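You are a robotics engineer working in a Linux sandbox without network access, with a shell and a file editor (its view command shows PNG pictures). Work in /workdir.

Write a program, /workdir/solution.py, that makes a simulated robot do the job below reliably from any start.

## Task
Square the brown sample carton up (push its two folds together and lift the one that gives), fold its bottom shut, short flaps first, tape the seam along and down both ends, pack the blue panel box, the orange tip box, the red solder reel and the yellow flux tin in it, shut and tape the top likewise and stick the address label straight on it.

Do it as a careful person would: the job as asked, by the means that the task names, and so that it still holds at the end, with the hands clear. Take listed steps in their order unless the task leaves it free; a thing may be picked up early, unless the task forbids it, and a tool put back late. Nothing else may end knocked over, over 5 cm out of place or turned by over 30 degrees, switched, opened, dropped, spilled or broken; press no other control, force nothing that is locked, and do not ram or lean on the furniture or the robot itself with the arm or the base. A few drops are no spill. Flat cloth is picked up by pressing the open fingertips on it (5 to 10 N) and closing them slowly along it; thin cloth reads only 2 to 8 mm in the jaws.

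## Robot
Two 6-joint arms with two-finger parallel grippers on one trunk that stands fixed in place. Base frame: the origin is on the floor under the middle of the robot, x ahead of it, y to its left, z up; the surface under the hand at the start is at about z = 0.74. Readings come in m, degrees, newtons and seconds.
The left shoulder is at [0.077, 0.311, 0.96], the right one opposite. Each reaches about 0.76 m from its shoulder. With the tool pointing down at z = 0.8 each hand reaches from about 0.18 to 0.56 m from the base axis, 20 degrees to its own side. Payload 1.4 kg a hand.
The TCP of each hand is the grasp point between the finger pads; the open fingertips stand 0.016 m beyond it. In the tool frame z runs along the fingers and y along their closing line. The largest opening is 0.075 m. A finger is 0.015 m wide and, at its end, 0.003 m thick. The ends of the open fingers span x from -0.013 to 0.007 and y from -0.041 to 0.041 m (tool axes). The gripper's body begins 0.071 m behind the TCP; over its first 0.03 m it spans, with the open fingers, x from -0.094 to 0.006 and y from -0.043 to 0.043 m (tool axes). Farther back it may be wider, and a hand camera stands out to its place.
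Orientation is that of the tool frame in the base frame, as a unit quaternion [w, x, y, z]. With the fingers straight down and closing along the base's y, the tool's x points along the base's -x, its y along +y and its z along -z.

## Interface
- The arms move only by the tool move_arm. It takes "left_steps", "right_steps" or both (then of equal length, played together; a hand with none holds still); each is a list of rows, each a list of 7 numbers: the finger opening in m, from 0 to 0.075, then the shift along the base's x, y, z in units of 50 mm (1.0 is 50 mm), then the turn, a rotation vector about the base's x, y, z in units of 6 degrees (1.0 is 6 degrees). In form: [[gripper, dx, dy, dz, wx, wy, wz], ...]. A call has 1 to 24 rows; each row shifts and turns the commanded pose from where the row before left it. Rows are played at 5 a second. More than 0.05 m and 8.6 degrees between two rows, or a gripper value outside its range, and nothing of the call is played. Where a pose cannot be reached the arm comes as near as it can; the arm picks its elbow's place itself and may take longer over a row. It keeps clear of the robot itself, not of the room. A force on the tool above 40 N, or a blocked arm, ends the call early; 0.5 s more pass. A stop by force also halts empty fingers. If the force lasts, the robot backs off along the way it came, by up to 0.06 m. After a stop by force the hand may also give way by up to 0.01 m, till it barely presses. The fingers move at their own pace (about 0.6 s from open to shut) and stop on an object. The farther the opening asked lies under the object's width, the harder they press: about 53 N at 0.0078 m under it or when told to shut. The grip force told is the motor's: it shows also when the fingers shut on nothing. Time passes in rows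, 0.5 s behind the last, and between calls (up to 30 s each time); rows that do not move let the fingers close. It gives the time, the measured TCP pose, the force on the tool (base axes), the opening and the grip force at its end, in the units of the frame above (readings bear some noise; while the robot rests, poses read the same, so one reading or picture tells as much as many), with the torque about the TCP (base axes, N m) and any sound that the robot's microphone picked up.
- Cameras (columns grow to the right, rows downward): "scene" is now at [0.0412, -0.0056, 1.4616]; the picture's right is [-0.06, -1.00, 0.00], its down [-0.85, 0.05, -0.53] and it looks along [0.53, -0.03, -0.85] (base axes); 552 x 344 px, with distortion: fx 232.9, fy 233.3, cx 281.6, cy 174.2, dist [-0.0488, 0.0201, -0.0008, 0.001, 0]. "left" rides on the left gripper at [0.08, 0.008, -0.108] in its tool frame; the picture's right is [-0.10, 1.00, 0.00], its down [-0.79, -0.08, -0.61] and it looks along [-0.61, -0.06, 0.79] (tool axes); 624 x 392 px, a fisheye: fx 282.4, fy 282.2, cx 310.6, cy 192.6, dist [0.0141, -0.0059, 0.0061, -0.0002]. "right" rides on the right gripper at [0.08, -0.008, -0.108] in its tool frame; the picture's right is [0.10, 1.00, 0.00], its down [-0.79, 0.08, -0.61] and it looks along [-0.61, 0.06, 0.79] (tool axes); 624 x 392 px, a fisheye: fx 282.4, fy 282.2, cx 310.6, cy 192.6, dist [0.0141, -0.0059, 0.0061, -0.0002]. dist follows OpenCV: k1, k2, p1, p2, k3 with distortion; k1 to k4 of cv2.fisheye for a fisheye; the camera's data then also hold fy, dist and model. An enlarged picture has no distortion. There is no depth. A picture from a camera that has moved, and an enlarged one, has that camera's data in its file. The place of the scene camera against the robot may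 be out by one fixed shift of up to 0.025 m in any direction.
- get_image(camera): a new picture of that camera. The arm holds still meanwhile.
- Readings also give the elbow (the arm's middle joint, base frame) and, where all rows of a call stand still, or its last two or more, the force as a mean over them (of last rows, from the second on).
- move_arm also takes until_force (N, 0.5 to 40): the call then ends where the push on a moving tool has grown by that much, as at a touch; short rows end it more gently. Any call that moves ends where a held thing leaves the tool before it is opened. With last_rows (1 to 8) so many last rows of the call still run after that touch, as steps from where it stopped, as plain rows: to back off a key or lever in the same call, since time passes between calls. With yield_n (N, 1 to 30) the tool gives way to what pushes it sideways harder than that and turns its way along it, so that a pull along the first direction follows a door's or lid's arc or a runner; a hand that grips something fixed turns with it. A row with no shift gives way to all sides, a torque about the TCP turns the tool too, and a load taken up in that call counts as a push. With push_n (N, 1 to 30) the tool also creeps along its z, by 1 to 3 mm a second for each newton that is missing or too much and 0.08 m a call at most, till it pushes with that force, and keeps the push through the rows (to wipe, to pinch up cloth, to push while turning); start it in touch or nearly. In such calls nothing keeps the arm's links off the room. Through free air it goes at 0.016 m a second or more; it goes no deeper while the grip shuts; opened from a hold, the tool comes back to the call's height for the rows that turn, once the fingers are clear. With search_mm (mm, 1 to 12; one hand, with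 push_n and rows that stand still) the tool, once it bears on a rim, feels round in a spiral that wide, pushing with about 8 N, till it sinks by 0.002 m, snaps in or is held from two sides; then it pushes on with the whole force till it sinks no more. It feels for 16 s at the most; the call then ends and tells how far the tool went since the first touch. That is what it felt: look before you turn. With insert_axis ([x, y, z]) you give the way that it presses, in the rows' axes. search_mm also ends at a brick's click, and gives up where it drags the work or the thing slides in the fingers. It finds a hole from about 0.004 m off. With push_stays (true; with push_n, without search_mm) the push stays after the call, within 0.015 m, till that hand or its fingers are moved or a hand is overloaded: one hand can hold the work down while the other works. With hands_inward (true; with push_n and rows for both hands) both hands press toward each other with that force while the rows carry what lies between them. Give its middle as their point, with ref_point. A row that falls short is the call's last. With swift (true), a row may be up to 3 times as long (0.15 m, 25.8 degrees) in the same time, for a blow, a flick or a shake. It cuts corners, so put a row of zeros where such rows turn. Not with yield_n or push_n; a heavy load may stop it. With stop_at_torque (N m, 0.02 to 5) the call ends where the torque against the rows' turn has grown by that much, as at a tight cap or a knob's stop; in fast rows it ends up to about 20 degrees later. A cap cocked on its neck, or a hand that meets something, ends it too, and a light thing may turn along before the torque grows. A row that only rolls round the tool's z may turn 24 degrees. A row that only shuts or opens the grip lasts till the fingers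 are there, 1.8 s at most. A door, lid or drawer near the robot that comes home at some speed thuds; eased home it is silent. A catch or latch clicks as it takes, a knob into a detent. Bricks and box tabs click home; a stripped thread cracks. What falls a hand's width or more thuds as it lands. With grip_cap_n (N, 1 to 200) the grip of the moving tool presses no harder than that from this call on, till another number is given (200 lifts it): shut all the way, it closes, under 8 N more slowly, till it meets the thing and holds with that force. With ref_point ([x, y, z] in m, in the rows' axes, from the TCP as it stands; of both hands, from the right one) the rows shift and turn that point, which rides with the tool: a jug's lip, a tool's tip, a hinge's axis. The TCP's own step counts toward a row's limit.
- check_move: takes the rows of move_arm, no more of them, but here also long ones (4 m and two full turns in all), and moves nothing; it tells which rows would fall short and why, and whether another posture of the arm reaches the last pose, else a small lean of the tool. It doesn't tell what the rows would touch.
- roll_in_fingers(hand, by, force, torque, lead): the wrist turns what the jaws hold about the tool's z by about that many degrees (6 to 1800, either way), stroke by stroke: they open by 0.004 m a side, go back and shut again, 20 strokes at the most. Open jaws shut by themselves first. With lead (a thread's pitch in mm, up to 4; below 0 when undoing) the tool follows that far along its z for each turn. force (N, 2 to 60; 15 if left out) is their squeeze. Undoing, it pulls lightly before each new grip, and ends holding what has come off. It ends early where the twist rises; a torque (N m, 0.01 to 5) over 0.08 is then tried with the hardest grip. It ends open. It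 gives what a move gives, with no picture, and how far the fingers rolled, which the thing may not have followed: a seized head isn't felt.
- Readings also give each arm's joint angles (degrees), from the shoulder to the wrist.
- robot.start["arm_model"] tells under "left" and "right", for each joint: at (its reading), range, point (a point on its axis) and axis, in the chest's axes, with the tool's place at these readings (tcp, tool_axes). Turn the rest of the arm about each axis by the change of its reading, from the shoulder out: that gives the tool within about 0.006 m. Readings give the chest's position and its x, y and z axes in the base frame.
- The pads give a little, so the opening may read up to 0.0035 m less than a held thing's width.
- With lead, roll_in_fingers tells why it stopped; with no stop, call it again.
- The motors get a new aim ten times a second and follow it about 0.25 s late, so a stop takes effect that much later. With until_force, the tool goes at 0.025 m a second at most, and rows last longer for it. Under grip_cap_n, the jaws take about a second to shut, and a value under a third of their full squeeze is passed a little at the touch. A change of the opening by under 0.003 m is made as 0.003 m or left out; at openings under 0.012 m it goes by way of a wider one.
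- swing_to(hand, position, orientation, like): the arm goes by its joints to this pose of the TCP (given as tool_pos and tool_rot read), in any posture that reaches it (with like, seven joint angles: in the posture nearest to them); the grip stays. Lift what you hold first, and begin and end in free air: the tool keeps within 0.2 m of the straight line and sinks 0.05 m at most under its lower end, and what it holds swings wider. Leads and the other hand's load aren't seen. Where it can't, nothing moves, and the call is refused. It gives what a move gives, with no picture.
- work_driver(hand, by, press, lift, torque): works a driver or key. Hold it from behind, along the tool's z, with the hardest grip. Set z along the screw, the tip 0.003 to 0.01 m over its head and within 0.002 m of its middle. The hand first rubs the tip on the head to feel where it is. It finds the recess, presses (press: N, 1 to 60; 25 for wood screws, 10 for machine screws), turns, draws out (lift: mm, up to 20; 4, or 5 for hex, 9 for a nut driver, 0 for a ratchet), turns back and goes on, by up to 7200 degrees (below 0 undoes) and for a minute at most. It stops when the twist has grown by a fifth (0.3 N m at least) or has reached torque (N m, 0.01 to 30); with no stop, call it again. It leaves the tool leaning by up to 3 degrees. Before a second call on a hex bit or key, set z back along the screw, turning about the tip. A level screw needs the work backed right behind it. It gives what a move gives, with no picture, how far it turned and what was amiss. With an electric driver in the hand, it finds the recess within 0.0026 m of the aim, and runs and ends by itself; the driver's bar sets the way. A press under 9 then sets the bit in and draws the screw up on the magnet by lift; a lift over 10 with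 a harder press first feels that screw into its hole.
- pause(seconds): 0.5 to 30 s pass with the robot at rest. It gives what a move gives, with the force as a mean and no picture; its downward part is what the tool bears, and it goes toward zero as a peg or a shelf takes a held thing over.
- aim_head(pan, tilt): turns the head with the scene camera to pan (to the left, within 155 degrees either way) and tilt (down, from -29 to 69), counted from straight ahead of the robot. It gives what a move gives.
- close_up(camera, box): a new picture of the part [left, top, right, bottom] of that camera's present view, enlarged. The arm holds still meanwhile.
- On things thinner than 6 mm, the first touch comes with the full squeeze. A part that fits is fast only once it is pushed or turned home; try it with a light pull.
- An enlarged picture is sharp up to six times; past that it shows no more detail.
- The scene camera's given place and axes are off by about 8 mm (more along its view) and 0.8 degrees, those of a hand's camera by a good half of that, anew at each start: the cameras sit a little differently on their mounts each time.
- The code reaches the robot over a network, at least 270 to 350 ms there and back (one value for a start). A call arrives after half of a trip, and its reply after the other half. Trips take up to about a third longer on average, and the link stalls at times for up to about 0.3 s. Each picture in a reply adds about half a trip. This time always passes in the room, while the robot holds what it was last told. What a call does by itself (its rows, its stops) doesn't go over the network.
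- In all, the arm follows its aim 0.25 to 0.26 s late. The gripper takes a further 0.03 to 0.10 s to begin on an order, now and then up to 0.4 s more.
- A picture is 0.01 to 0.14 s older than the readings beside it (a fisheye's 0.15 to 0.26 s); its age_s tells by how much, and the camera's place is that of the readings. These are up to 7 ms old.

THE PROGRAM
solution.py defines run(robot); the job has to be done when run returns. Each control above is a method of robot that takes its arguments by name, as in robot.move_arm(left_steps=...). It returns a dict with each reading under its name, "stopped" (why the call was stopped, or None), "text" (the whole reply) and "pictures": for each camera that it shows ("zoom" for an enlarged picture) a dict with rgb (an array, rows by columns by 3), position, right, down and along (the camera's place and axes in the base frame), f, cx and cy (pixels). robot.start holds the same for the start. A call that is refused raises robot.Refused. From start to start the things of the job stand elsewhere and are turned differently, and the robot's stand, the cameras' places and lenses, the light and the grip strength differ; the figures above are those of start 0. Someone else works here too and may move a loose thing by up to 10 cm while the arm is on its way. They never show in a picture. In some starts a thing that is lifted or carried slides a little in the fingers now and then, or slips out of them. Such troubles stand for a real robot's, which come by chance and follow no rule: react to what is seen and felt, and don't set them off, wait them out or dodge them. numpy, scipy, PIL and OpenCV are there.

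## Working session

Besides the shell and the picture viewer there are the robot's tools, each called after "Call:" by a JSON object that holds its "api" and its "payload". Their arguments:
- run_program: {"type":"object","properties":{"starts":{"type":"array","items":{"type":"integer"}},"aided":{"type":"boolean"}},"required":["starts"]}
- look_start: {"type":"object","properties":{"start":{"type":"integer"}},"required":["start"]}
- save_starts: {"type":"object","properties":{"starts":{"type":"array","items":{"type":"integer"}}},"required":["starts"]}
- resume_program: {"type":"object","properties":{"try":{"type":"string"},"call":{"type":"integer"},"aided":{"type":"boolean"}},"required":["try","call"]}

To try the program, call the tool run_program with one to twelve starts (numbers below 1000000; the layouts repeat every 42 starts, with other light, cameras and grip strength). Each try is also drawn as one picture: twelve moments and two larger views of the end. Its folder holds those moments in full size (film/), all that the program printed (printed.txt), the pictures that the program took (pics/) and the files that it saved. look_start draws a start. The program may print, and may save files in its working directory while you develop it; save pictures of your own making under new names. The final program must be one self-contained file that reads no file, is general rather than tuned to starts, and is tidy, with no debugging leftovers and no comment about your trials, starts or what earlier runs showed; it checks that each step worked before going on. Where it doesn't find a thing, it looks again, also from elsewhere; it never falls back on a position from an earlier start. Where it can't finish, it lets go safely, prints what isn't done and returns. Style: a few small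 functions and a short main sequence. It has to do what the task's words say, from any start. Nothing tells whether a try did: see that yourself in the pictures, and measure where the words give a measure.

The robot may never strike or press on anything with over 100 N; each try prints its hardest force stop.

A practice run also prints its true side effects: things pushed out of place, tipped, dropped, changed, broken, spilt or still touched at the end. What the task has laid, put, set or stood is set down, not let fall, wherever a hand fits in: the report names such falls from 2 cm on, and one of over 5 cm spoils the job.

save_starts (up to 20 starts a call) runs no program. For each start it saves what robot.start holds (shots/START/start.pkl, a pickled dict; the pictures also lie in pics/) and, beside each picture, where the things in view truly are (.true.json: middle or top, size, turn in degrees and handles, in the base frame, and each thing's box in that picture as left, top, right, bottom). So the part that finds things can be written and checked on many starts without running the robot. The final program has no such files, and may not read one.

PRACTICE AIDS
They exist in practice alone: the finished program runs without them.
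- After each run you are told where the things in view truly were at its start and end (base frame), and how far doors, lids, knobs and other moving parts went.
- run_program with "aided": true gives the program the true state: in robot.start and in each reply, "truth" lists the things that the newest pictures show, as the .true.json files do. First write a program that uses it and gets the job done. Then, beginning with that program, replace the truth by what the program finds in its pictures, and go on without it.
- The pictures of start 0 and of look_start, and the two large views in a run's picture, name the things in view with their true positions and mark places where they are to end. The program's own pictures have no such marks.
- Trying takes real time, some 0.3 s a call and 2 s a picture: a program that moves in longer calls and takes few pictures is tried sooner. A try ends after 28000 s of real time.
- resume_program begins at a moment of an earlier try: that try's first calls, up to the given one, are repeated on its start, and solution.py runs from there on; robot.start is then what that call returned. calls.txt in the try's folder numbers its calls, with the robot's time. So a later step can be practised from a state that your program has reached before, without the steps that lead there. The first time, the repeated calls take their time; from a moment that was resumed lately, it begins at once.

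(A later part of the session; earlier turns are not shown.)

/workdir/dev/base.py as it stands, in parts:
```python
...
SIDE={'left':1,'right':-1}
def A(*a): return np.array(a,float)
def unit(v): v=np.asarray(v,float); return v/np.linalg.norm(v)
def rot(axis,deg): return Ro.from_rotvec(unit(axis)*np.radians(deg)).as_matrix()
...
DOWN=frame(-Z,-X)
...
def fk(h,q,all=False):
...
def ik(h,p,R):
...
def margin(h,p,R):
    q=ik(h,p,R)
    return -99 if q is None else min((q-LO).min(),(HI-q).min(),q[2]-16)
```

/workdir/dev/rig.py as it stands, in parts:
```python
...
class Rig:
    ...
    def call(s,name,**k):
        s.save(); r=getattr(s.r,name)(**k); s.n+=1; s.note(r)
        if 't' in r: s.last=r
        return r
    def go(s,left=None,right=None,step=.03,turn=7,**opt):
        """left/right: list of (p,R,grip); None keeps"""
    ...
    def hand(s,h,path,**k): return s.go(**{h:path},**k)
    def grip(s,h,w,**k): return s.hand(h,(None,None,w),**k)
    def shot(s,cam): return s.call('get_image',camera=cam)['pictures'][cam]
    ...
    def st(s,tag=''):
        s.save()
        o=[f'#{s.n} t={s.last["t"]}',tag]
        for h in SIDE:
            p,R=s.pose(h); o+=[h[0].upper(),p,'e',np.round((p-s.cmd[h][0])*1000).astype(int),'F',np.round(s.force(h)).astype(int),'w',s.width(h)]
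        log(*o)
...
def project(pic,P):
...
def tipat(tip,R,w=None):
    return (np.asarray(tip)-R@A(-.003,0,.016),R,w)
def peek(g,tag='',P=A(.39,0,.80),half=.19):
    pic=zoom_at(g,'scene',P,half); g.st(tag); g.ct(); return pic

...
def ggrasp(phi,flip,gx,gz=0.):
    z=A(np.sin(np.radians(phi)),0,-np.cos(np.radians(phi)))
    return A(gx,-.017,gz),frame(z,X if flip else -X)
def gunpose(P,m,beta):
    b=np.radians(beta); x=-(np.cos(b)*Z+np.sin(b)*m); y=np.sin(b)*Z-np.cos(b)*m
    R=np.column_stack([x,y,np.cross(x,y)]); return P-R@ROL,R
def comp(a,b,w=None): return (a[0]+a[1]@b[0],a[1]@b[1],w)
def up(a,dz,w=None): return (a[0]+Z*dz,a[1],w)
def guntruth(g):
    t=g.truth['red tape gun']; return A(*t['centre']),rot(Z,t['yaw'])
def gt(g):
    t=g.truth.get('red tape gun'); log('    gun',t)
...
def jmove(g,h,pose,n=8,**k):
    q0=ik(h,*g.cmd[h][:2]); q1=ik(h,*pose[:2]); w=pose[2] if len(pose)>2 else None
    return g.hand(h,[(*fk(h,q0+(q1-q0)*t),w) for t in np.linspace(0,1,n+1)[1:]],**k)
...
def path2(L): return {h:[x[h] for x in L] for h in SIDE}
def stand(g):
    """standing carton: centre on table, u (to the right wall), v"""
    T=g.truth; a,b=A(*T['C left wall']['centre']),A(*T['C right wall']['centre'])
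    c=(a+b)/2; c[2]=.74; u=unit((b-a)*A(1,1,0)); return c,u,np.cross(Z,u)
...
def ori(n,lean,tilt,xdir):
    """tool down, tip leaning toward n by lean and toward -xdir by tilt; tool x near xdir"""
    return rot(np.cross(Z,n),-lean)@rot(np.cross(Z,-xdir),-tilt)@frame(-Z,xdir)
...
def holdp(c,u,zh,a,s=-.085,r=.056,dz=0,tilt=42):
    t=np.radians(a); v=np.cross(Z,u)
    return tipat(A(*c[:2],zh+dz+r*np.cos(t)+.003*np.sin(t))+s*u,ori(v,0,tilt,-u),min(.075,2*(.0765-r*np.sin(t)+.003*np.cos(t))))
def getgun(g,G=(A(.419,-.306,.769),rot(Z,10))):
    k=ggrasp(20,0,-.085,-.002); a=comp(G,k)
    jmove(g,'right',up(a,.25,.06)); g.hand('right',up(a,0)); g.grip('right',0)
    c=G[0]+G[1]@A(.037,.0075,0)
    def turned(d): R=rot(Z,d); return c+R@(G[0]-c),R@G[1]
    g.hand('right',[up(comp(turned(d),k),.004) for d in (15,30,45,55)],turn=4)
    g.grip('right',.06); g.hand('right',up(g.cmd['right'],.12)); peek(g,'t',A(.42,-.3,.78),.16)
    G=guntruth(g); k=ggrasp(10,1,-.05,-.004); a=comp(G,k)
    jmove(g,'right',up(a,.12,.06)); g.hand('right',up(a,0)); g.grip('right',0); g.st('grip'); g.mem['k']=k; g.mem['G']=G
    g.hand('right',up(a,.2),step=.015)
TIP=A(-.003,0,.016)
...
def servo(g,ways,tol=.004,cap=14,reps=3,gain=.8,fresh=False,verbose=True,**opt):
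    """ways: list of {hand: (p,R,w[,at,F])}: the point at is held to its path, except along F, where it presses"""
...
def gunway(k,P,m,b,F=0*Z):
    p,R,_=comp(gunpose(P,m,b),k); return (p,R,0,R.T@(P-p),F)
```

View /workdir/view/b.png

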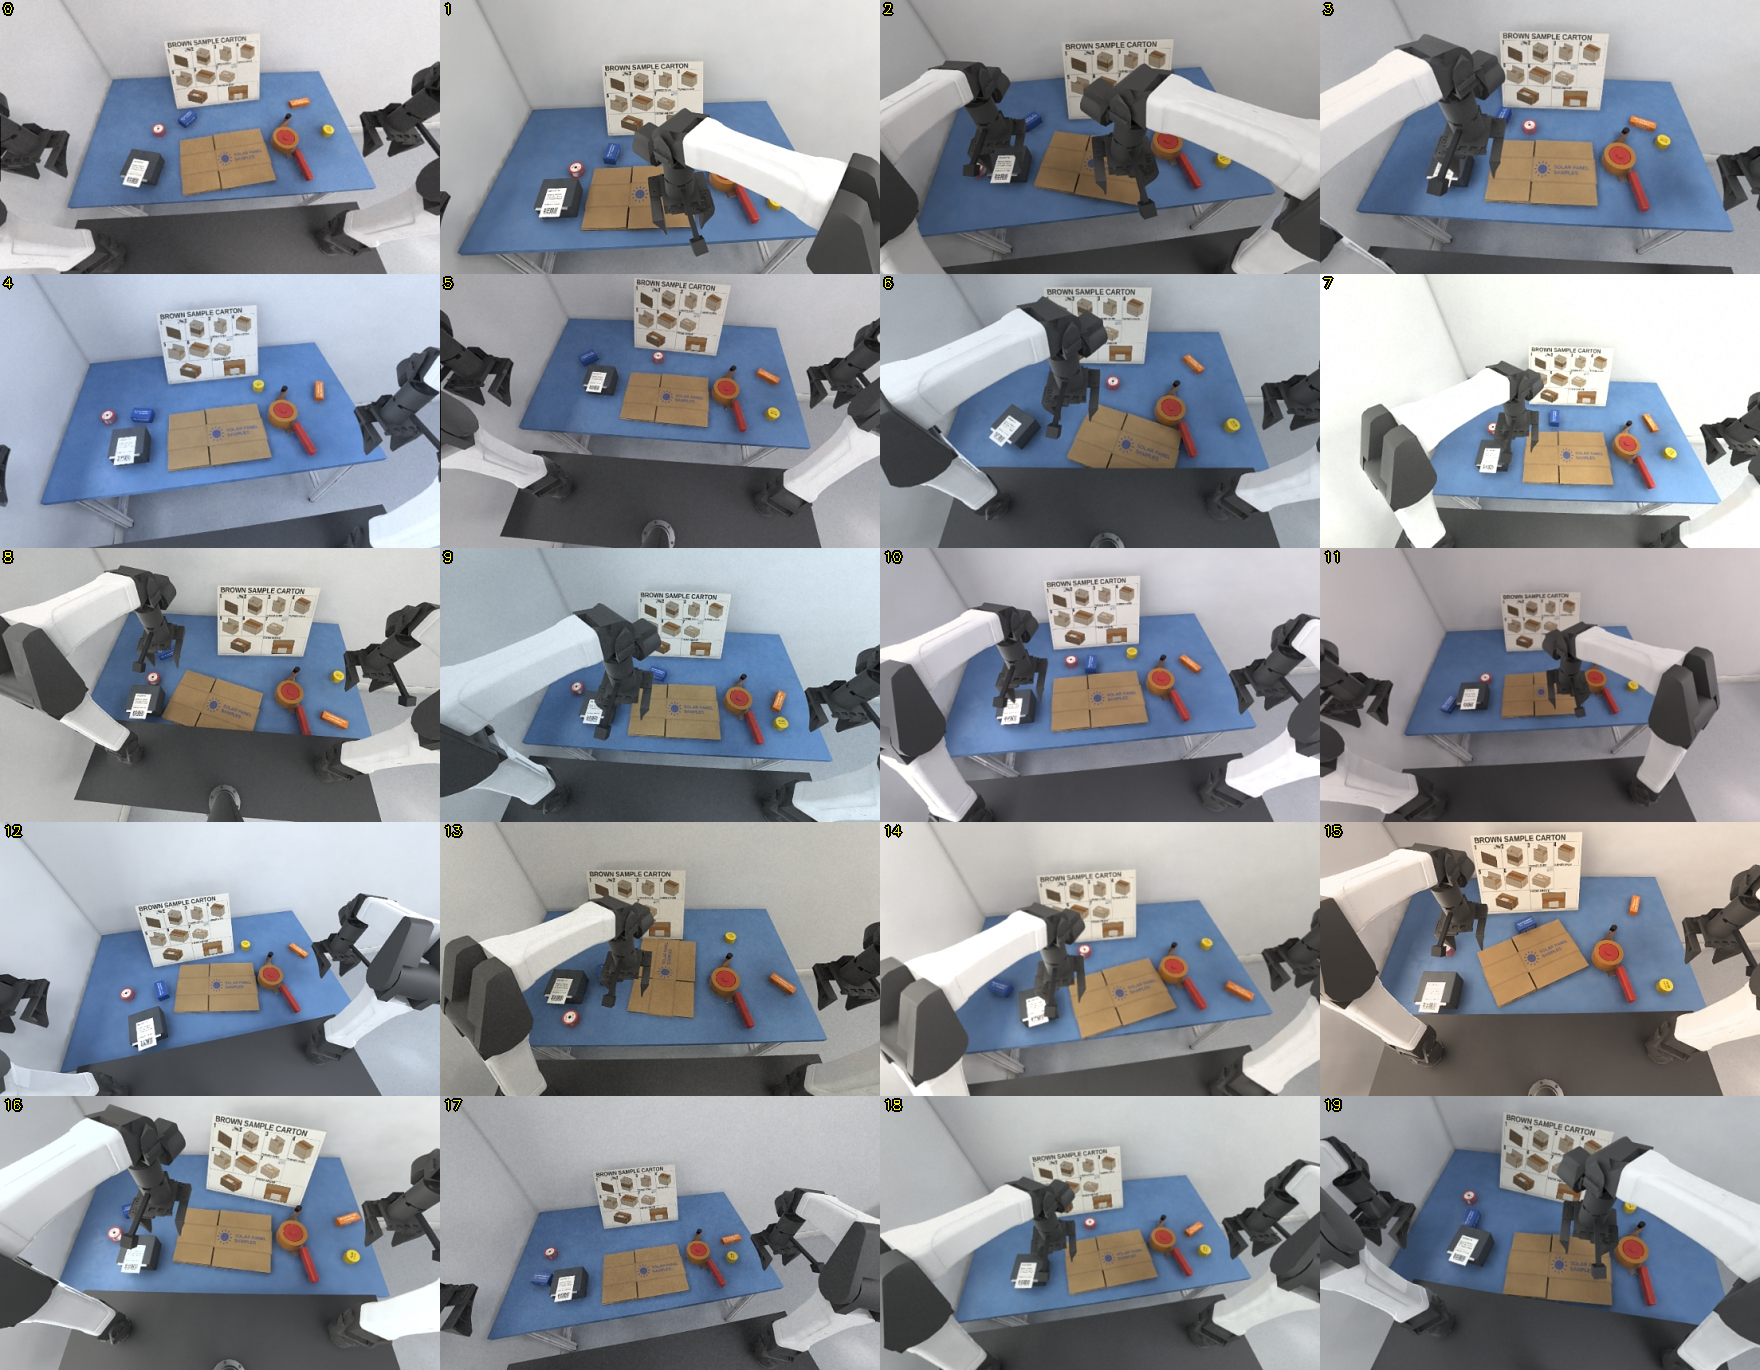

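```bash
cd /workdir; cat >> dev/rig.py <<'EOF'
def line(a,b,r,n): return np.c_[np.linspace(a,b,n),np.full(n,r)]
def handballs(w):
    o=[line((-.044,0,-.11),(-.044,0,-.166),.04,3),line((0,0,-.13),(.09,0,-.125),.012,5),A((.09,0,-.125,.024))]
    for s in (1,-1):
        y=s*w/2
        o+=[line((.003,y+s*.002,.013),(-.003,y+s*.015,-.06),0,7),line((-.006,y+s*.002,.013),(-.085,y+s*.015,-.06),0,7),line((-.01,s*.028,-.086),(-.078,s*.028,-.086),.021,3)]
        o[-3][:,3]=o[-2][:,3]=np.linspace(.003,.014,7)
    return np.vstack(o)
def place(B,p,R): return np.c_[B[:,:3]@R.T+p,B[:,3]]
def armballs(h,p,R,w):
    q=ik(h,p,R); _,_,(s,e,f,g)=fk(h,q,True); n=unit(np.cross(np.cross(f-e,e-s),f-e))
    return np.vstack([line(s,e,.042,7),line(e+.03*n,f,.042,7),A((*e,.055)),line(f,g,.045,2),place(handballs(w),p,R)])
GUN=np.vstack([line((-.14,-.017,0),(-.02,-.017,0),.02,6),A((.141,-.05,0,.02),(.09,-.03,0,.03))]+[A((.037+.028*np.cos(a),.0075+.028*np.sin(a),0,.033)) for a in np.arange(6)*np.pi/3])
def gap(a,b): return (np.linalg.norm(a[:,None,:3]-b[None,:,:3],axis=2)-a[:,3:]-b[None,:,3]).min()
def boxgap(a,c,half,R=np.eye(3)):
    d=np.abs((a[:,:3]-c)@R)-half; return (np.linalg.norm(np.maximum(d,0),axis=1)+np.minimum(d.max(1),0)-a[:,3]).min()
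def bodygap(a): return min(boxgap(a,A(0,0,.88),A(.15,.4,.025)),boxgap(a,A(0,0,1.2),A(.03,.03,.3)))
EOF
cat > dev/s2.py <<'EOF'
exec(open('/workdir/dev/base.py').read()); exec(open('/workdir/dev/rig.py').read())
import sys
BL=float(sys.argv[1])
def score(c,psi,k,why=False):
    m=rot(Z,psi)@X; u=-m; v=np.cross(Z,u); o=dict(q=99,body=9,arm=9,lq=99)
    for zt in (.9145,.845):
        top=A(*c,zt); L=tipat(top+.058*v,ori(-v,32,25,-u),0); L1=holdp(c,u,zt,90)
        o['lq']=min(o['lq'],margin('left',*L[:2]),margin('left',*L1[:2]))
        if o['lq']<-50: return None
        LB=armballs('left',*L)
        for s,z,b in [(-.15,-.05,0),(-.1225,.012,0),(0,.012,0),(.06,.012,20),(.11,.012,30),(.124,-.01,42),(.124,-.03,BL),(.124,-.055,BL),(.15,-.055,BL)]:
            G=gunpose(top+s*m+z*Z,m,b); p,R,_=comp(G,k); o['q']=min(o['q'],margin('right',p,R))
            if o['q']<-50: return None
            B=np.vstack([armballs('right',p,R,.022)[7:],place(GUN,*G)]); o['body']=min(o['body'],bodygap(B))
            if s>0: o['arm']=min(o['arm'],gap(B,LB))
    return o
for phi,gx in ((10,-.05),(-10,-.06),(30,-.05),(10,-.09)):
    k=ggrasp(phi,1,gx,-.004); print('grasp',phi,gx)
    for cx in (.40,.44,.48):
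        res=[]
        for cy in (.04,0,-.04,-.08):
            best=[]
            for psi in range(100,181,10):
                o=score((cx,cy),psi,k)
                if o: best.append((round(min(o['q']*2,o['lq']*2,o['body']*1000,o['arm']*1000)),psi,round(o['q']),round(o['lq']),round(o['body']*1000),round(o['arm']*1000)))
            res.append(max(best) if best else None)
        print(' ',cx,res)
EOF
python3 dev/s2.py 50 & python3 dev/s2.py 62 > /tmp/o62; wait; echo; cat /tmp/o62
```

```text
grasp 10 -0.05
  0.4 [(-14, 180, 3, 45, -14, 31), (-10, 180, -5, 48, -6, 31), (-18, 170, -2, 56, -18, 31), (-18, 170, -9, 54, -18, 31)]
  0.44 [(7, 170, 13, 44, 7, 31), (7, 170, 8, 52, 7, 31), (7, 160, 12, 54, 7, 31), (7, 140, 23, 30, 7, 24)]
  0.48 [(8, 160, 17, 46, 8, 31), (13, 150, 24, 36, 13, 23), (13, 150, 20, 36, 13, 31), (13, 150, 17, 32, 13, 31)]
grasp -10 -0.06
  0.4 [(-15, 150, -1, 30, -15, 14), (-15, 150, -8, 37, -15, 31), (-13, 140, -6, 40, -13, 15), (-20, 130, -4, 25, -7, -20)]
  0.44 [(-6, 150, 0, 37, -6, 4), (-13, 150, -6, 43, -6, 31), (-9, 140, -4, 31, -5, 2), (-21, 140, -10, 30, -5, 24)]
  0.48 [(-5, 150, 1, 34, -5, 1), (-9, 150, -4, 36, -5, 23), (-5, 140, -2, 2, -5, -2), (-34, 150, -17, 32, -5, 31)]
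grasp 30 -0.05
  0.4 [(-41, 150, 34, 30, -41, 14), (-25, 140, 28, 35, -25, -15), (-26, 140, 28, 40, -26, 15), (-20, 130, 24, 25, -4, -20)]
  0.44 [(-44, 140, 32, 28, -1, -44), (-13, 150, 14, 43, -13, 31), (-1, 140, 32, 31, -1, 2), (-1, 140, 33, 30, -1, 24)]
  0.48 [None, (-31, 140, 15, 17, 16, -31), (-2, 140, 20, 2, 16, -2), None]
grasp 10 -0.09
  0.4 [(-43, 170, 19, 39, -43, 31), (-38, 140, 36, 35, -38, -15), (-33, 170, 3, 56, -33, 31), (-8, 170, -4, 54, -8, 31)]
  0.44 [(-22, 150, 36, 37, -22, 4), (-19, 140, 40, 30, -8, -19), (-10, 160, 15, 54, -10, 31), (-8, 160, 7, 56, -8, 31)]
  0.48 [(1, 150, 30, 34, 10, 1), (10, 150, 32, 36, 10, 23), (16, 150, 29, 36, 16, 31), (16, 150, 22, 32, 16, 31)]

grasp 10 -0.05
  0.4 [(-42, 180, -14, 45, -42, 31), (-46, 140, 25, 35, -46, -25), (-38, 170, -18, 56, -38, 31), (-34, 130, 24, 25, -34, -26)]
  0.44 [(-30, 170, -1, 44, -30, 31), (-30, 170, -9, 52, -30, 31), (-30, 160, -4, 54, -30, 31), (-30, 160, -12, 56, -30, 31)]
  0.48 [(-23, 150, 20, 34, -23, -10), (-23, 150, 14, 36, -23, 22), (-19, 140, 18, 2, -14, -19), (-23, 150, 1, 32, -23, 31)]
grasp -10 -0.06
  0.4 [(-40, 160, -15, 33, -40, 31), (-40, 150, -11, 37, -40, 31), (-40, 150, -20, 44, -40, 31), (-40, 140, -16, 40, -40, 31)]
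  0.44 [(-40, 160, -14, 39, -40, 31), (-37, 140, 0, 30, -37, -32), (-36, 140, -7, 31, -36, -3), (-36, 140, -15, 30, -36, 21)]
  0.48 [(-36, 160, -12, 46, -36, 31), (-36, 150, -9, 36, -36, 22), (-36, 150, -17, 36, -36, 31), (-51, 150, -25, 32, -36, 31)]
grasp 30 -0.05
  0.4 [(-52, 140, 20, 29, -43, -52), (-46, 140, 20, 35, -46, -25), (-43, 130, 16, 26, -27, -43), (-27, 130, 16, 25, -27, -26)]
  0.44 [(-49, 140, 24, 28, -27, -49), (-32, 140, 23, 30, -27, -32), (-27, 140, 23, 31, -27, -3), (-27, 140, 23, 30, -27, 21)]
  0.48 [None, (-46, 140, 15, 17, -12, -46), (-19, 140, 20, 2, -12, -19), None]
grasp 10 -0.09
  0.4 [(-49, 160, 18, 33, -49, 31), (-43, 170, 3, 48, -43, 31), (-39, 170, -1, 56, -39, 31), (-33, 170, -7, 54, -33, 31)]
  0.44 [(-41, 160, 16, 39, -41, 31), (-33, 140, 32, 30, -33, -32), (-36, 140, 26, 31, -36, -3), (-36, 140, 21, 30, -36, 21)]
  0.48 [(-18, 150, 26, 34, -18, -10), (-19, 150, 20, 36, -19, 22), (-19, 150, 15, 36, -19, 31), (-19, 150, 10, 32, -19, 31)]
```

```bash
cd /workdir; python3 - <<'EOF'
import cv2,json,numpy as np
exec(open('/workdir/dev/base.py').read()); exec(open('/workdir/dev/rig.py').read())
a=cv2.imread('runs/003_start0/pics/022_zoom.png'); print(a.shape)
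cv2.imwrite('view/a.png',cv2.resize(a,None,fx=1.6,fy=1.6,interpolation=cv2.INTER_CUBIC))
# plate edge from several starts
for s in (0,5,8,15,16,19):
    pic=json.load(open(f'shots/{s}/pics/000_scene.json')); im=cv2.imread(f'shots/{s}/pics/000_scene.png').astype(float)
    pic={k:(np.array(v) if isinstance(v,list) else v) for k,v in pic.items()}
    xs=np.arange(.05,.25,.002); P=np.c_[xs,0*xs,0*xs+.893]; uv=project(pic,P)
    val=cv2.remap(im.astype(np.float32),uv[None,:,0].astype(np.float32),uv[None,:,1].astype(np.float32),cv2.INTER_LINEAR)[0].sum(1)
    ok=uv[:,1]<340; d=np.diff(val)*ok[1:]*ok[:-1]; print(s,xs[np.argmax(d)],pic['position'])
EOF
```

```text
(624, 624, 3)
0 0.14400000000000007 [ 0.0412 -0.0056  1.4616]
5 0.15600000000000008 [0.0326 0.006  1.4541]
8 0.1800000000000001 [0.0344 0.0072 1.4557]
15 0.1840000000000001 [ 0.0365 -0.0017  1.4572]
16 0.21600000000000014 [0.0338 0.0008 1.4551]
19 0.1680000000000001 [0.0375 0.0127 1.459 ]
```

View /workdir/view/a.png

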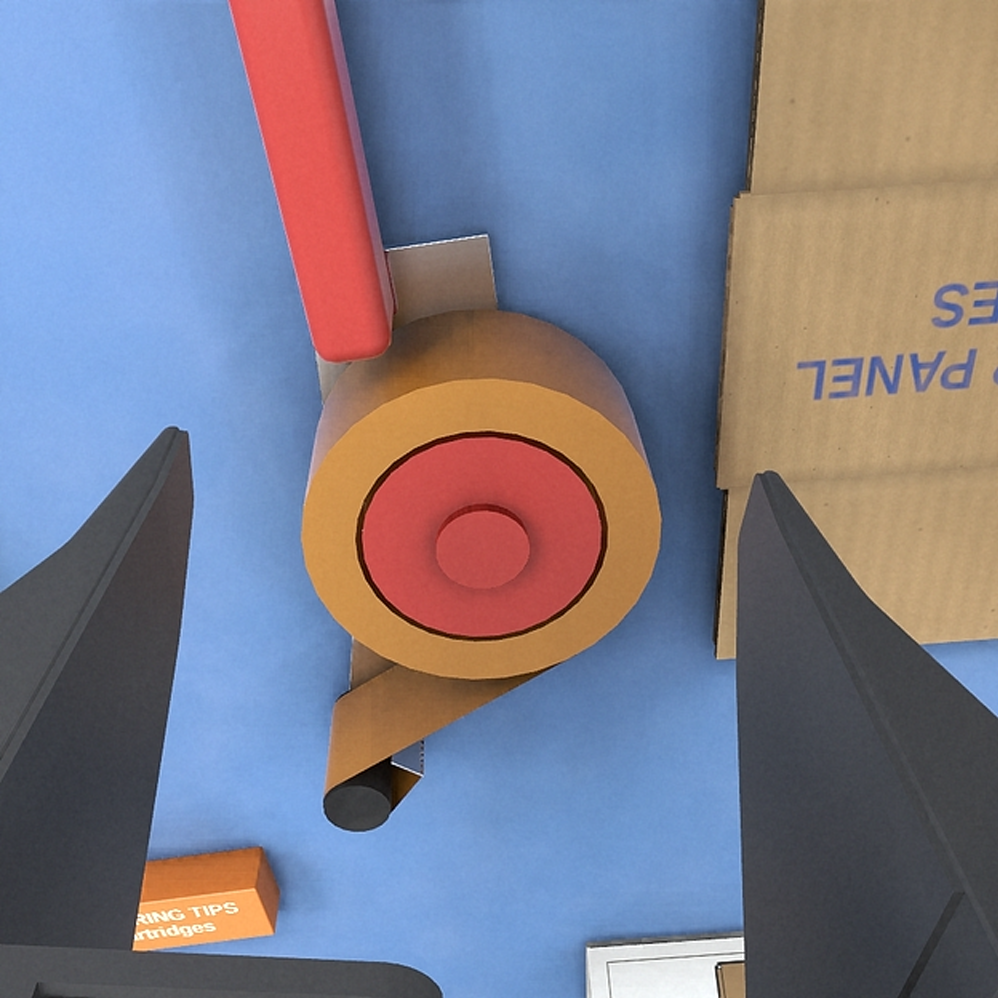

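```bash
cd /workdir; cat > dev/e20.py <<'EOF'
def run(robot):
    g=Rig(robot); P=A(.43,-.03,.88); zh=.9125
    c,u,v=(A(.388,-.023,.74),-Y,X)
    pin=lambda c,u,z,w: tipat(c+.0765*np.cross(Z,u)+z*Z,ori(np.cross(Z,u),0,42,-u),w)
    g.go(right=(A(.3,-.3,1.06),rot(Y,-30)@DOWN,0),left=[pin(c,u,.29,.04),pin(c,u,.222,.04)]); g.grip('left',0)
    c2=A(.45,-.03,.74)
    g.go(left=[pin(c+(c2-c)*t*t,rot(Z,57*t)@u,.222,0) for t in np.linspace(0,1,6)],step=.01,turn=3)
    g.grip('left',.04); u=rot(Z,57)@u; g.go(left=pin(c2,u,.29,.04)); peek(g,'turned',P,.17)
    c,u,v=stand(g); g.mem['c']=c,u
    def Lf(a,r=.06,off=0,dz=0):
        o={}; t=np.radians(a)
        for h,s in SIDE.items():
            n=-s*v; nn=np.cos(t)*n-np.sin(t)*Z; e=np.sin(t)*n+np.cos(t)*Z
            R=ori(n,22+min(a,90)/9,35,-u) if h=='left' else ori(n,30+min(a,90)/9,-15,u)
            o[h]=tipat(A(*c[:2],zh+dz)-.0765*n+r*e-(.005+off)*nn,R,0)
        return o
    g.go(**path2([Lf(0,off=.025,dz=.05),Lf(0,off=.025),Lf(0)]),step=.015)
    servo(g,[Lf(a,.06 if a<70 else .055) for a in (0,10,20,30,40,50,60,70,80,90)],verbose=False,fresh=True); peek(g,'fold',P,.17)
    g.call('pause',seconds=10)
    g.go(**path2([Lf(a,off=.012) for a in (80,55,30)]+[Lf(0,off=.025,dz=.05)]),step=.012); peek(g,'out',P,.17)
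    c,u,v=stand(g) if 'C left wall' in g.truth and 'C right wall' in g.truth else (c,u,v); g.mem['c']=c,u
    getgun(g); k=g.mem['k']; m=-u; top=A(*c[:2],zh+.002)+.005*v
    jmove(g,'right',gunway(k,top+.19*u+.03*Z,m,0)[:3],turn=5)
    g.go(left=[holdp(c,u,zh,45,dz=.08),holdp(c,u,zh,45,dz=.01)])
    servo(g,[{'left':holdp(c,u,zh,a)} for a in (45,55,65,75,85)]+[{'left':(*holdp(c,u,zh,90),TIP,-5*Z)}],fresh=True,cap=20,verbose=False); peek(g,'held',P,.2)
    W=lambda s,z,F=0*Z,b=0: {'right':gunway(k,top+s*m+z*Z,m,b,F)}
    servo(g,[W(-.17,-.02),W(-.14,-.05),W(-.13,-.05)],verbose=False)
    servo(g,[W(-.124,z,4*m) for z in (-.05,-.035,-.02,-.005)]+[W(-.12,.009,3*m-3*Z)]+[W(s,.0125,-6*Z) for s in (-.105,-.08,-.05,-.02,.01)],verbose=False); peek(g,'along',P,.2); gt(g)
    g.go(left=holdp(c,u,zh,90,dz=.005),step=.01); g.go(left=holdp(c,u,zh,90,dz=.04,s=-.10))
    H=lambda s,y,dz: tipat(top+s*m+y*v+dz*Z,ori(-v,32,30,-u),0)
    g.go(left=[H(.09,.07,.04),H(.02,.056,.04),H(.02,.054,.012)]); g.mem['bias'].pop('left')
    servo(g,[{'left':H(.02,.054,.008)},{'left':(*H(.02,.054,.002),TIP,-4*Z)},{'left':(*H(.02,.054,.002),TIP,-14*Z)}],verbose=False); peek(g,'hold2',P,.17)
    servo(g,[W(s,.0125,-6*Z,b) for s,b in ((.03,8),(.05,16),(.075,25),(.095,33),(.11,40))]); peek(g,'end',P,.17); gt(g)
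    servo(g,[W(.11+.0125*np.sin(t),.0125*np.cos(t),-5*(Z*np.cos(t)+m*np.sin(t)),45) for t in np.radians([20,40,60,85])]); peek(g,'corner',P,.17)
    servo(g,[W(.124,z,-6*m,50) for z in (-.015,-.03,-.045,-.055)]); peek(g,'down',P,.17); gt(g)
EOF
dev/state 26 115; dev/mk dev/_state.py dev/e20.py
```

```text
11:25:07
```

Call:
{"api": "resume_program", "payload": {"try": "026_start0", "call": 115, "aided": true}}

```text
start 0: the program ran to its end; ended at 451 s after 127 calls; force stops 0; side effects: so gun was pushed out of place; so carton left is still touched; so carton left bottom is still touched; picture: runs/036_start0/film.png
truly, at the start (base frame, m): brown sample carton middle [0.383, 0.045, 0.742], turned -84.0 degrees; blue panel box middle [0.605, 0.133, 0.759], turned -42.0 degrees; brown sample carton inside top [0.341, 0.041, 0.818], turned -84.0 degrees; orange tip box middle [0.675, -0.425, 0.752], turned 100.0 degrees; red solder reel middle [0.546, 0.259, 0.756], turned 84.0 degrees; yellow flux tin middle [0.498, -0.507, 0.755], turned 174.0 degrees; address label middle [0.324, 0.3, 0.815], turned -103.0 degrees; label feeder middle [0.356, 0.293, 0.777], turned -103.0 degrees; red tape gun middle [0.419, -0.306, 0.769], turned 10.0 degrees; brown sample carton right bottom flap middle [0.32, -0.148, 0.744], turned to -0.0 degrees (shut 90.0, open 0.0); brown sample carton back bottom flap middle [0.313, -0.113, 0.751], turned to 0.0 degrees (shut 90.0, open 0.0); brown sample carton right wall middle [0.402, -0.139, 0.744], turned to 2.0 degrees (shut 90.0, open 0.0)
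truly, at the end (base frame, m): brown sample carton middle [0.467, -0.101, 0.864], turned -49.0 degrees; blue panel box middle [0.605, 0.133, 0.759], turned -42.0 degrees; orange tip box middle [0.688, -0.422, 0.752], turned 87.0 degrees; red solder reel middle [0.546, 0.259, 0.756], turned 84.0 degrees; yellow flux tin middle [0.498, -0.507, 0.755], turned 174.0 degrees; address label middle [0.324, 0.3, 0.815], turned -103.0 degrees; brown sample carton left bottom flap middle [0.477, 0.001, 0.908], turned to 89.6 degrees (shut 90.0, open 0.0); brown sample carton left wall middle [0.453, 0.031, 0.864], turned to 87.4 degrees (shut 90.0, open 0.0); brown sample carton back bottom flap middle [0.563, -0.025, 0.935], turned to 53.1 degrees (shut 90.0, open 0.0); brown sample carton front bottom flap middle [0.49, -0.081, 0.935], turned to 53.0 degrees (shut 90.0, open 0.0); brown sample carton left top flap middle [0.453, 0.031, 0.781], turned to 0.0 degrees (shut 90.0, open 0.0); brown sample carton back wall middle [0.586, -0.005, 0.864], turned to 92.6 degrees (shut 90.0, open 0.0); brown sample carton right bottom flap middle [0.577, -0.107, 0.909], turned to 88.8 degrees (shut 90.0, open 0.0); brown sample carton back top flap middle [0.586, -0.005, 0.778], turned to 1.1 degrees (shut 90.0, open 0.0); brown sample carton front top flap middle [0.468, -0.101, 0.778], turned to 1.2 degrees (shut 90.0, open 0.0); brown sample carton right wall middle [0.601, -0.137, 0.864], turned to 87.4 degrees (shut 90.0, open 0.0)
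truly, parts that move: brown sample carton right bottom flap turns from 90 (shut) to 0 (open) degrees: -0 at the start, -0 to 90 on the way, 88.8 at the end; brown sample carton back bottom flap turns from 90 (shut) to 0 (open) degrees: 0 at the start, -0.1 to 90.3 on the way, 53.1 at the end; brown sample carton right wall turns from 90 (shut) to 0 (open) degrees: 2 at the start, 2 to 90.4 on the way, 87.4 at the end; brown sample carton left bottom flap turns from 90 (shut) to 0 (open) degrees: 90 at the start, 89.6 to 90 on the way, 89.6 at the end; brown sample carton front bottom flap turns from 90 (shut) to 0 (open) degrees: 0.1 at the start, 0.1 to 90.3 on the way, 53 at the end; brown sample carton left wall turns from 90 (shut) to 0 (open) degrees: 90.4 at the start, 87.4 to 90.4 on the way, 87.4 at the end; brown sample carton back wall turns from 90 (shut) to 0 (open) degrees: 89.6 at the start, 89.6 to 92.6 on the way, 92.6 at the end; brown sample carton right top flap turns from 90 (shut) to 0 (open) degrees: 0.1 at the start, 0.1 to 0.1 on the way, 0.1 at the end
```

```bash
cd /workdir; cat $(dev/last)/log.txt | cut -c1-200 | grep -v "^#"; dev/v 4 380 zoom
```

```text
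    C [0.398, -0.086, 0.864] -34.0 90 [0.22, 0.096, 0.004] bbf=0 btf=0 bw=92 fbf=0 lbf=89 ltf=0 lw=87 rbf=88 rw=87
    C [0.398, -0.091, 0.864] -34.0 90 [0.22, 0.096, 0.004] bbf=90 btf=-1 bw=91 fbf=90 ftf=3 lbf=90 lw=88 rbf=90 rw=88
    C [0.398, -0.09, 0.864] -34.0 90 [0.22, 0.096, 0.004] bbf=53 btf=0 bw=92 fbf=53 ftf=1 lbf=89 lw=88 rbf=88 rw=88
    C [0.398, -0.09, 0.864] -34.0 90 [0.22, 0.096, 0.004] bbf=53 btf=0 bw=92 fbf=53 lbf=89 lw=88 rbf=88 rw=88
  ! 159 ['right hand out of reach, approached as far as the arm can: row 8 (row 8: joint 6 at its end (1 is at the shoulder); short by 0.004 m and 5.0 degrees)']
  ! 160 ['right hand out of reach, approached as far as the arm can: row 1 (row 1: joint 6 at its end (1 is at the shoulder); short by 0.01 m and 1.0 degrees)']
  ! 162 ['right hand out of reach, approached as far as the arm can: row 2 (row 2: joint 6 at its end (1 is at the shoulder); short by 0.015 m and 1.0 degrees)']
    C [0.4, -0.089, 0.864] -34.0 90 [0.22, 0.096, 0.004] bbf=89 btf=1 bw=92 fbf=90 ftf=1 lbf=90 ltf=0 lw=88 rbf=90
    C [0.4, -0.089, 0.864] -34.0 90 [0.22, 0.096, 0.004] bbf=90 btf=1 bw=92 fbf=90 ftf=1 lbf=90 ltf=0 lw=88 rbf=90
    gun None
    C [0.467, -0.101, 0.864] -49.0 90 [0.22, 0.096, 0.004] bbf=53 btf=1 bw=92 fbf=53 ftf=1 lbf=89 ltf=0 lw=87 rbf=88 rw=87
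  sv 214 3 r [ 1  0 -4] [ 2.9  3.6 -3.7]
  sv 216 2 r [-2  1 -6] [ 2.7  2.4 -2.7]
  sv 218 2 r [ 0  1 -4] [ 3.4  2.3 -2.9]
  sv 220 2 r [-1  2 -5] [ 3.9  2.1 -2.7]
  sv 222 2 r [-1  3 -4] [ 3.9  1.8 -2.2]
    C [0.467, -0.101, 0.864] -49.0 90 [0.22, 0.096, 0.004] bbf=53 btf=1 bw=92 fbf=53 ftf=1 lbf=89 ltf=0 lw=87 rbf=88 rw=87
    gun None
  sv 226 3 r [ 2 -1 -4] [ 3.1  1.6 -1.3]
  sv 229 3 r [ 3 -2 -3] [ 3.5  1.7 -1.7]
  sv 232 3 r [ 4 -5 -3] [ 3.4  1.7 -1.7]
  sv 235 3 r [ 5 -3 -1] [ 3.5  1.4 -2. ]
    C [0.467, -0.101, 0.864] -49.0 90 [0.22, 0.096, 0.004] bbf=53 btf=1 bw=92 fbf=53 ftf=1 lbf=89 ltf=0 lw=87 rbf=88 rw=87
  sv 238 2 r [ 5 -5 -1] [ 3.6  1.5 -1.5]
  sv 239 1 r [ 6 -4  2] [ 3.8  1.6 -1.8]
  sv 240 1 r [ 4 -5  0] [ 4.8  1.9 -2.2]
  sv 241 1 r [ 5 -4 -1] [ 5.2  2.  -2.2]
    C [0.467, -0.101, 0.864] -49.0 90 [0.22, 0.096, 0.004] bbf=53 btf=1 bw=92 fbf=53 ftf=1 lbf=89 ltf=0 lw=87 rbf=88 rw=87
    gun None
```

View /workdir/view/a.png

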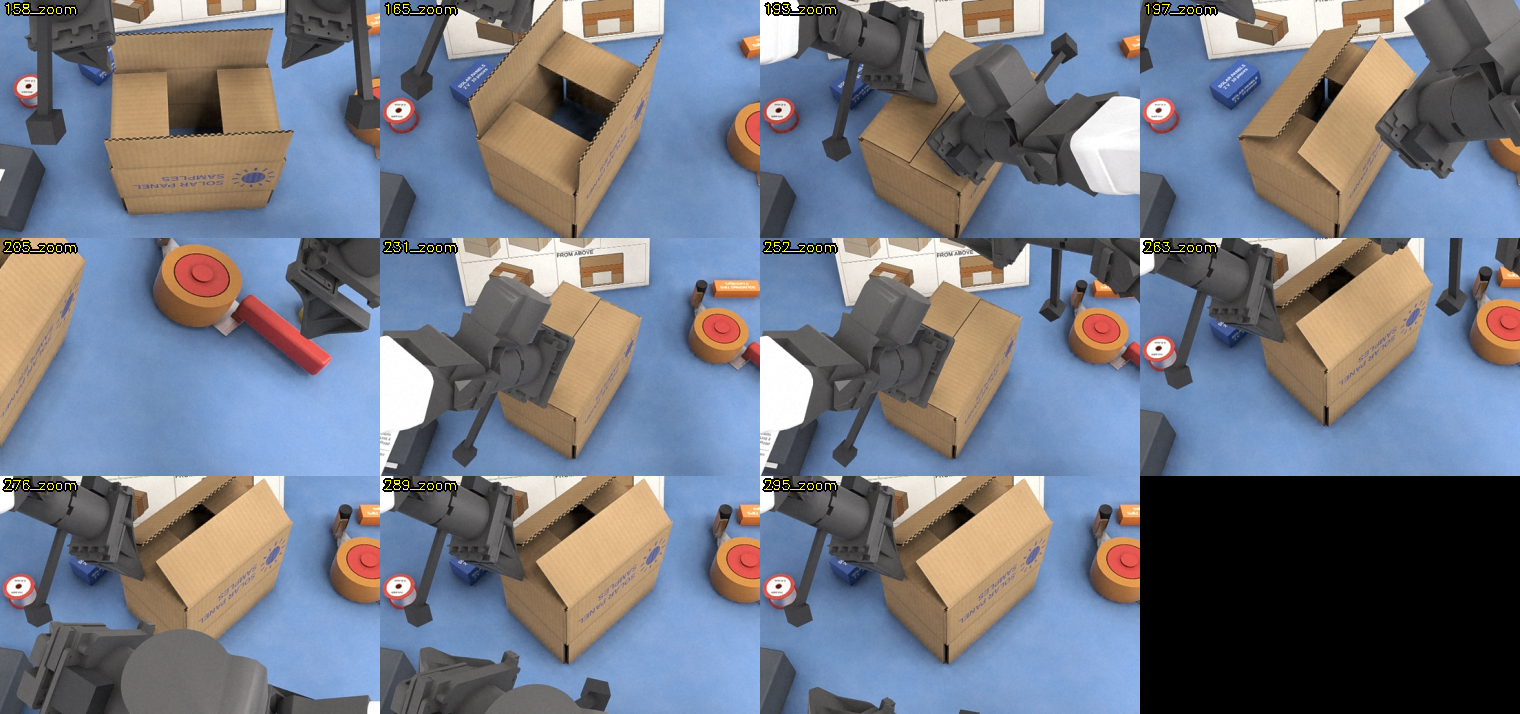

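```bash
cd /workdir; python3 - <<'EOF'
s=open('dev/rig.py').read()
a=s.index('def getgun'); b=s.index('def line(')
s=s[:a]+'''def getgun(g):
    peek(g,'gun',A(.45,-.3,.78),.2); G=guntruth(g); gt(g)
    k=ggrasp(20,0,-.085,-.002); jmove(g,'right',up(comp(G,k),.25,.06)); g.hand('right',up(comp(G,k),.08))
    g.shot('right'); G=guntruth(g); gt(g); a=comp(G,k); g.hand('right',[up(a,.08),up(a,0)]); g.grip('right',0)
    c=G[0]+G[1]@A(.037,.0075,0)
    def turned(d): R=rot(Z,d); return c+R@(G[0]-c),R@G[1]
    g.hand('right',[up(comp(turned(d),k),.004) for d in (15,30,45,55)],turn=4)
    g.grip('right',.06); g.hand('right',up(g.cmd['right'],.12)); g.shot('right'); gt(g)
    G=guntruth(g); k=ggrasp(10,1,-.05,-.004); a=comp(G,k)
    jmove(g,'right',up(a,.12,.06)); g.hand('right',up(a,0)); g.grip('right',0); g.st('grip'); g.mem['k']=k; g.mem['G']=G
    g.hand('right',up(a,.2),step=.015)
'''+s[b:]
open('dev/rig.py','w').write(s)
s=open('dev/e20.py').read()
a=s.index('    c,u,v=(A(.388'); b=s.index('    getgun(g)')
open('dev/e21.py','w').write(s[:a]+"    c,u=g.mem['c']; v=np.cross(Z,u)\n"+s[b:])
EOF
grep "^#" runs/036*/log.txt | cut -c1-30 | head -5
```

```text
#121 t=261.4 turned L [0.4793 
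#147 t=295.2 fold L [0.4447 0.
#150 t=311.1 out L [0.4926 0.0
#157 t=328.4 t L [0.4928 0.072
#161 t=339.7 grip L [0.4929 0.
```

```bash
cd /workdir; dev/state 36 150; dev/mk dev/_state.py dev/e21.py
```

```text
11:28:43
```

Call:
{"api": "resume_program", "payload": {"try": "036_start0", "call": 150, "aided": true}}

```text
start 0: the program crashed; ended at 312 s after 1 calls; force stops 0; side effects: none; picture: runs/037_start0/film.png
truly, at the start (base frame, m): brown sample carton middle [0.383, 0.045, 0.742], turned -84.0 degrees; blue panel box middle [0.605, 0.133, 0.759], turned -42.0 degrees; brown sample carton inside top [0.341, 0.041, 0.818], turned -84.0 degrees; orange tip box middle [0.675, -0.425, 0.752], turned 100.0 degrees; red solder reel middle [0.546, 0.259, 0.756], turned 84.0 degrees; yellow flux tin middle [0.498, -0.507, 0.755], turned 174.0 degrees; address label middle [0.324, 0.3, 0.815], turned -103.0 degrees; label feeder middle [0.356, 0.293, 0.777], turned -103.0 degrees; red tape gun middle [0.419, -0.306, 0.769], turned 10.0 degrees; brown sample carton right bottom flap middle [0.32, -0.148, 0.744], turned to -0.0 degrees (shut 90.0, open 0.0); brown sample carton back bottom flap middle [0.313, -0.113, 0.751], turned to 0.0 degrees (shut 90.0, open 0.0); brown sample carton right wall middle [0.402, -0.139, 0.744], turned to 2.0 degrees (shut 90.0, open 0.0)
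truly, at the end (base frame, m): brown sample carton middle [0.398, -0.09, 0.864], turned -34.0 degrees; blue panel box middle [0.605, 0.133, 0.759], turned -42.0 degrees; brown sample carton inside top [0.441, -0.027, 0.906], turned -34.0 degrees; orange tip box middle [0.675, -0.425, 0.752], turned 100.0 degrees; red solder reel middle [0.546, 0.259, 0.756], turned 84.0 degrees; yellow flux tin middle [0.498, -0.507, 0.755], turned 174.0 degrees; address label middle [0.324, 0.3, 0.815], turned -103.0 degrees; brown sample carton front bottom flap middle [0.415, -0.065, 0.935], turned to 53.2 degrees (shut 90.0, open 0.0); brown sample carton back bottom flap middle [0.471, 0.009, 0.935], turned to 53.2 degrees (shut 90.0, open 0.0); brown sample carton back wall middle [0.488, 0.035, 0.864], turned to 92.0 degrees (shut 90.0, open 0.0); brown sample carton left bottom flap middle [0.381, 0.012, 0.908], turned to 89.9 degrees (shut 90.0, open 0.0); brown sample carton right bottom flap middle [0.505, -0.068, 0.909], turned to 88.6 degrees (shut 90.0, open 0.0); brown sample carton left wall middle [0.35, 0.034, 0.864], turned to 88.0 degrees (shut 90.0, open 0.0); brown sample carton right wall middle [0.536, -0.09, 0.864], turned to 88.0 degrees (shut 90.0, open 0.0); brown sample carton front top flap middle [0.399, -0.089, 0.778], turned to 1.6 degrees (shut 90.0, open 0.0); brown sample carton back top flap middle [0.488, 0.035, 0.778], turned to -0.3 degrees (shut 90.0, open 0.0)
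truly, parts that move: brown sample carton right bottom flap turns from 90 (shut) to 0 (open) degrees: -0 at the start, -0 to 90 on the way, 88.6 at the end; brown sample carton back bottom flap turns from 90 (shut) to 0 (open) degrees: 0 at the start, -0.1 to 90.3 on the way, 53.2 at the end; brown sample carton right wall turns from 90 (shut) to 0 (open) degrees: 2 at the start, 2 to 90.4 on the way, 88 at the end; brown sample carton left bottom flap turns from 90 (shut) to 0 (open) degrees: 90 at the start, 89.9 to 90 on the way, 89.9 at the end; brown sample carton front bottom flap turns from 90 (shut) to 0 (open) degrees: 0.1 at the start, 0.1 to 90.3 on the way, 53.2 at the end; brown sample carton left wall turns from 90 (shut) to 0 (open) degrees: 90.4 at the start, 87.4 to 90.4 on the way, 88 at the end; brown sample carton back wall turns from 90 (shut) to 0 (open) degrees: 89.6 at the start, 89.6 to 92.6 on the way, 92 at the end; brown sample carton right top flap turns from 90 (shut) to 0 (open) degrees: 0.1 at the start, 0.1 to 0.1 on the way, 0.1 at the end
Traceback (most recent call last):
  File "solution.py", line 317, in run
    getgun(g); k=g.mem['k']; m=-u; top=A(*c[:2],zh+.002)+.005*v
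    ~~~~~~^^^
  File "solution.py", line 286, in getgun
    peek(g,'gun',A(.45,-.3,.78),.2); G=guntruth(g); gt(g)
                                       ~~~~~~~~^^^
  File "solution.py", line 176, in guntruth
    t=g.truth['red tape gun']; return A(*t['centre']),rot(Z,t['yaw'])
      ~~~~~~~^^^^^^^^^^^^^^^^
KeyError: 'red tape gun'
```

```bash
cd /workdir; cat $(dev/last)/log.txt | cut -c1-200 | grep -v "^#"; dev/v 4 380 zoom
```

```text
    C [0.398, -0.09, 0.864] -34.0 90 [0.22, 0.096, 0.004] bbf=53 btf=0 bw=92 fbf=53 ftf=1 lbf=89 lw=88 rbf=88 rw=88
```

View /workdir/view/a.png

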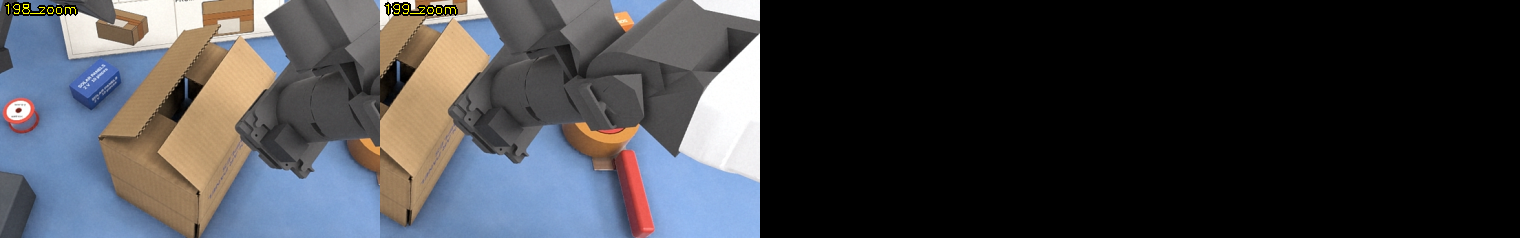

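```bash
cd /workdir; python3 - <<'EOF'
s=open('dev/rig.py').read()
s=s.replace("peek(g,'gun',A(.45,-.3,.78),.2); G=guntruth(g); gt(g)","G=(A(.419,-.306,.769),rot(Z,10))")
s=s.replace("def guntruth(g):\n","def guntruth(g):\n    if 'red tape gun' not in g.truth: peek(g,'gun',A(.47,-.33,.78),.2)\n")
open('dev/rig.py','w').write(s)
EOF
dev/mk dev/_state.py dev/e21.py
```

```text
11:30:52
```

Call:
{"api": "resume_program", "payload": {"try": "036_start0", "call": 150, "aided": true}}

```text
start 0: the program crashed; ended at 346 s after 14 calls; force stops 0; side effects: so gun is still touched; picture: runs/038_start0/film.png
truly, at the start (base frame, m): brown sample carton middle [0.383, 0.045, 0.742], turned -84.0 degrees; blue panel box middle [0.605, 0.133, 0.759], turned -42.0 degrees; brown sample carton inside top [0.341, 0.041, 0.818], turned -84.0 degrees; orange tip box middle [0.675, -0.425, 0.752], turned 100.0 degrees; red solder reel middle [0.546, 0.259, 0.756], turned 84.0 degrees; yellow flux tin middle [0.498, -0.507, 0.755], turned 174.0 degrees; address label middle [0.324, 0.3, 0.815], turned -103.0 degrees; label feeder middle [0.356, 0.293, 0.777], turned -103.0 degrees; red tape gun middle [0.419, -0.306, 0.769], turned 10.0 degrees; brown sample carton right bottom flap middle [0.32, -0.148, 0.744], turned to -0.0 degrees (shut 90.0, open 0.0); brown sample carton back bottom flap middle [0.313, -0.113, 0.751], turned to 0.0 degrees (shut 90.0, open 0.0); brown sample carton right wall middle [0.402, -0.139, 0.744], turned to 2.0 degrees (shut 90.0, open 0.0)
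truly, at the end (base frame, m): brown sample carton middle [0.398, -0.09, 0.864], turned -34.0 degrees; blue panel box middle [0.605, 0.133, 0.759], turned -42.0 degrees; orange tip box middle [0.675, -0.425, 0.752], turned 100.0 degrees; red solder reel middle [0.546, 0.259, 0.756], turned 84.0 degrees; yellow flux tin middle [0.498, -0.507, 0.755], turned 174.0 degrees; address label middle [0.324, 0.3, 0.815], turned -103.0 degrees; red tape gun middle [0.433, -0.401, 0.948], turned 46.0 degrees; brown sample carton back bottom flap middle [0.471, 0.009, 0.935], turned to 53.2 degrees (shut 90.0, open 0.0); brown sample carton back wall middle [0.488, 0.035, 0.864], turned to 92.0 degrees (shut 90.0, open 0.0); brown sample carton left bottom flap middle [0.381, 0.012, 0.908], turned to 89.9 degrees (shut 90.0, open 0.0); brown sample carton front bottom flap middle [0.415, -0.065, 0.935], turned to 53.2 degrees (shut 90.0, open 0.0); brown sample carton right bottom flap middle [0.505, -0.068, 0.909], turned to 88.6 degrees (shut 90.0, open 0.0); brown sample carton left wall middle [0.35, 0.034, 0.864], turned to 88.0 degrees (shut 90.0, open 0.0); brown sample carton back top flap middle [0.488, 0.035, 0.778], turned to -0.3 degrees (shut 90.0, open 0.0); brown sample carton left top flap middle [0.35, 0.034, 0.782], turned to 0.0 degrees (shut 90.0, open 0.0); brown sample carton right top flap middle [0.536, -0.09, 0.782], turned to 0.1 degrees (shut 90.0, open 0.0)
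truly, parts that move: brown sample carton right bottom flap turns from 90 (shut) to 0 (open) degrees: -0 at the start, -0 to 88.6 on the way, 88.6 at the end; brown sample carton back bottom flap turns from 90 (shut) to 0 (open) degrees: 0 at the start, 0 to 53.2 on the way, 53.2 at the end; brown sample carton right wall turns from 90 (shut) to 0 (open) degrees: 2 at the start, 2 to 88 on the way, 88 at the end; brown sample carton front bottom flap turns from 90 (shut) to 0 (open) degrees: 53.2 at the start, 53.2 to 53.2 on the way, 53.2 at the end; brown sample carton back wall turns from 90 (shut) to 0 (open) degrees: 92 at the start, 92 to 92 on the way, 92 at the end; brown sample carton left bottom flap turns from 90 (shut) to 0 (open) degrees: 89.9 at the start, 89.9 to 89.9 on the way, 89.9 at the end; brown sample carton left wall turns from 90 (shut) to 0 (open) degrees: 88 at the start, 88 to 88 on the way, 88 at the end; brown sample carton front top flap turns from 90 (shut) to 0 (open) degrees: 1.6 at the start, 1.6 to 1.6 on the way, 1.6 at the end
Traceback (most recent call last):
  File "solution.py", line 319, in run
    jmove(g,'right',gunway(k,top+.19*u+.03*Z,m,0)[:3],turn=5)
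                    ^^^^^^
NameError: name 'gunway' is not defined
```

```bash
cd /workdir; cat $(dev/last)/log.txt | cut -c1-200 | grep -v "^#"; dev/v 4 380 zoom
```

```text
    gun {'name': 'red tape gun', 'centre': [0.419, -0.356, 0.769], 'size': [0.307, 0.125, 0.058], 'yaw': -4.0, 'tilt': 0, 'foot_top_z': [0.74, 0.798], 'handles': [[0.325, -0.366, 0.769]]}
    gun {'name': 'red tape gun', 'centre': [0.435, -0.392, 0.769], 'size': [0.307, 0.125, 0.058], 'yaw': 48.0, 'tilt': 0, 'foot_top_z': [0.74, 0.798], 'handles': [[0.385, -0.473, 0.769]]}
```

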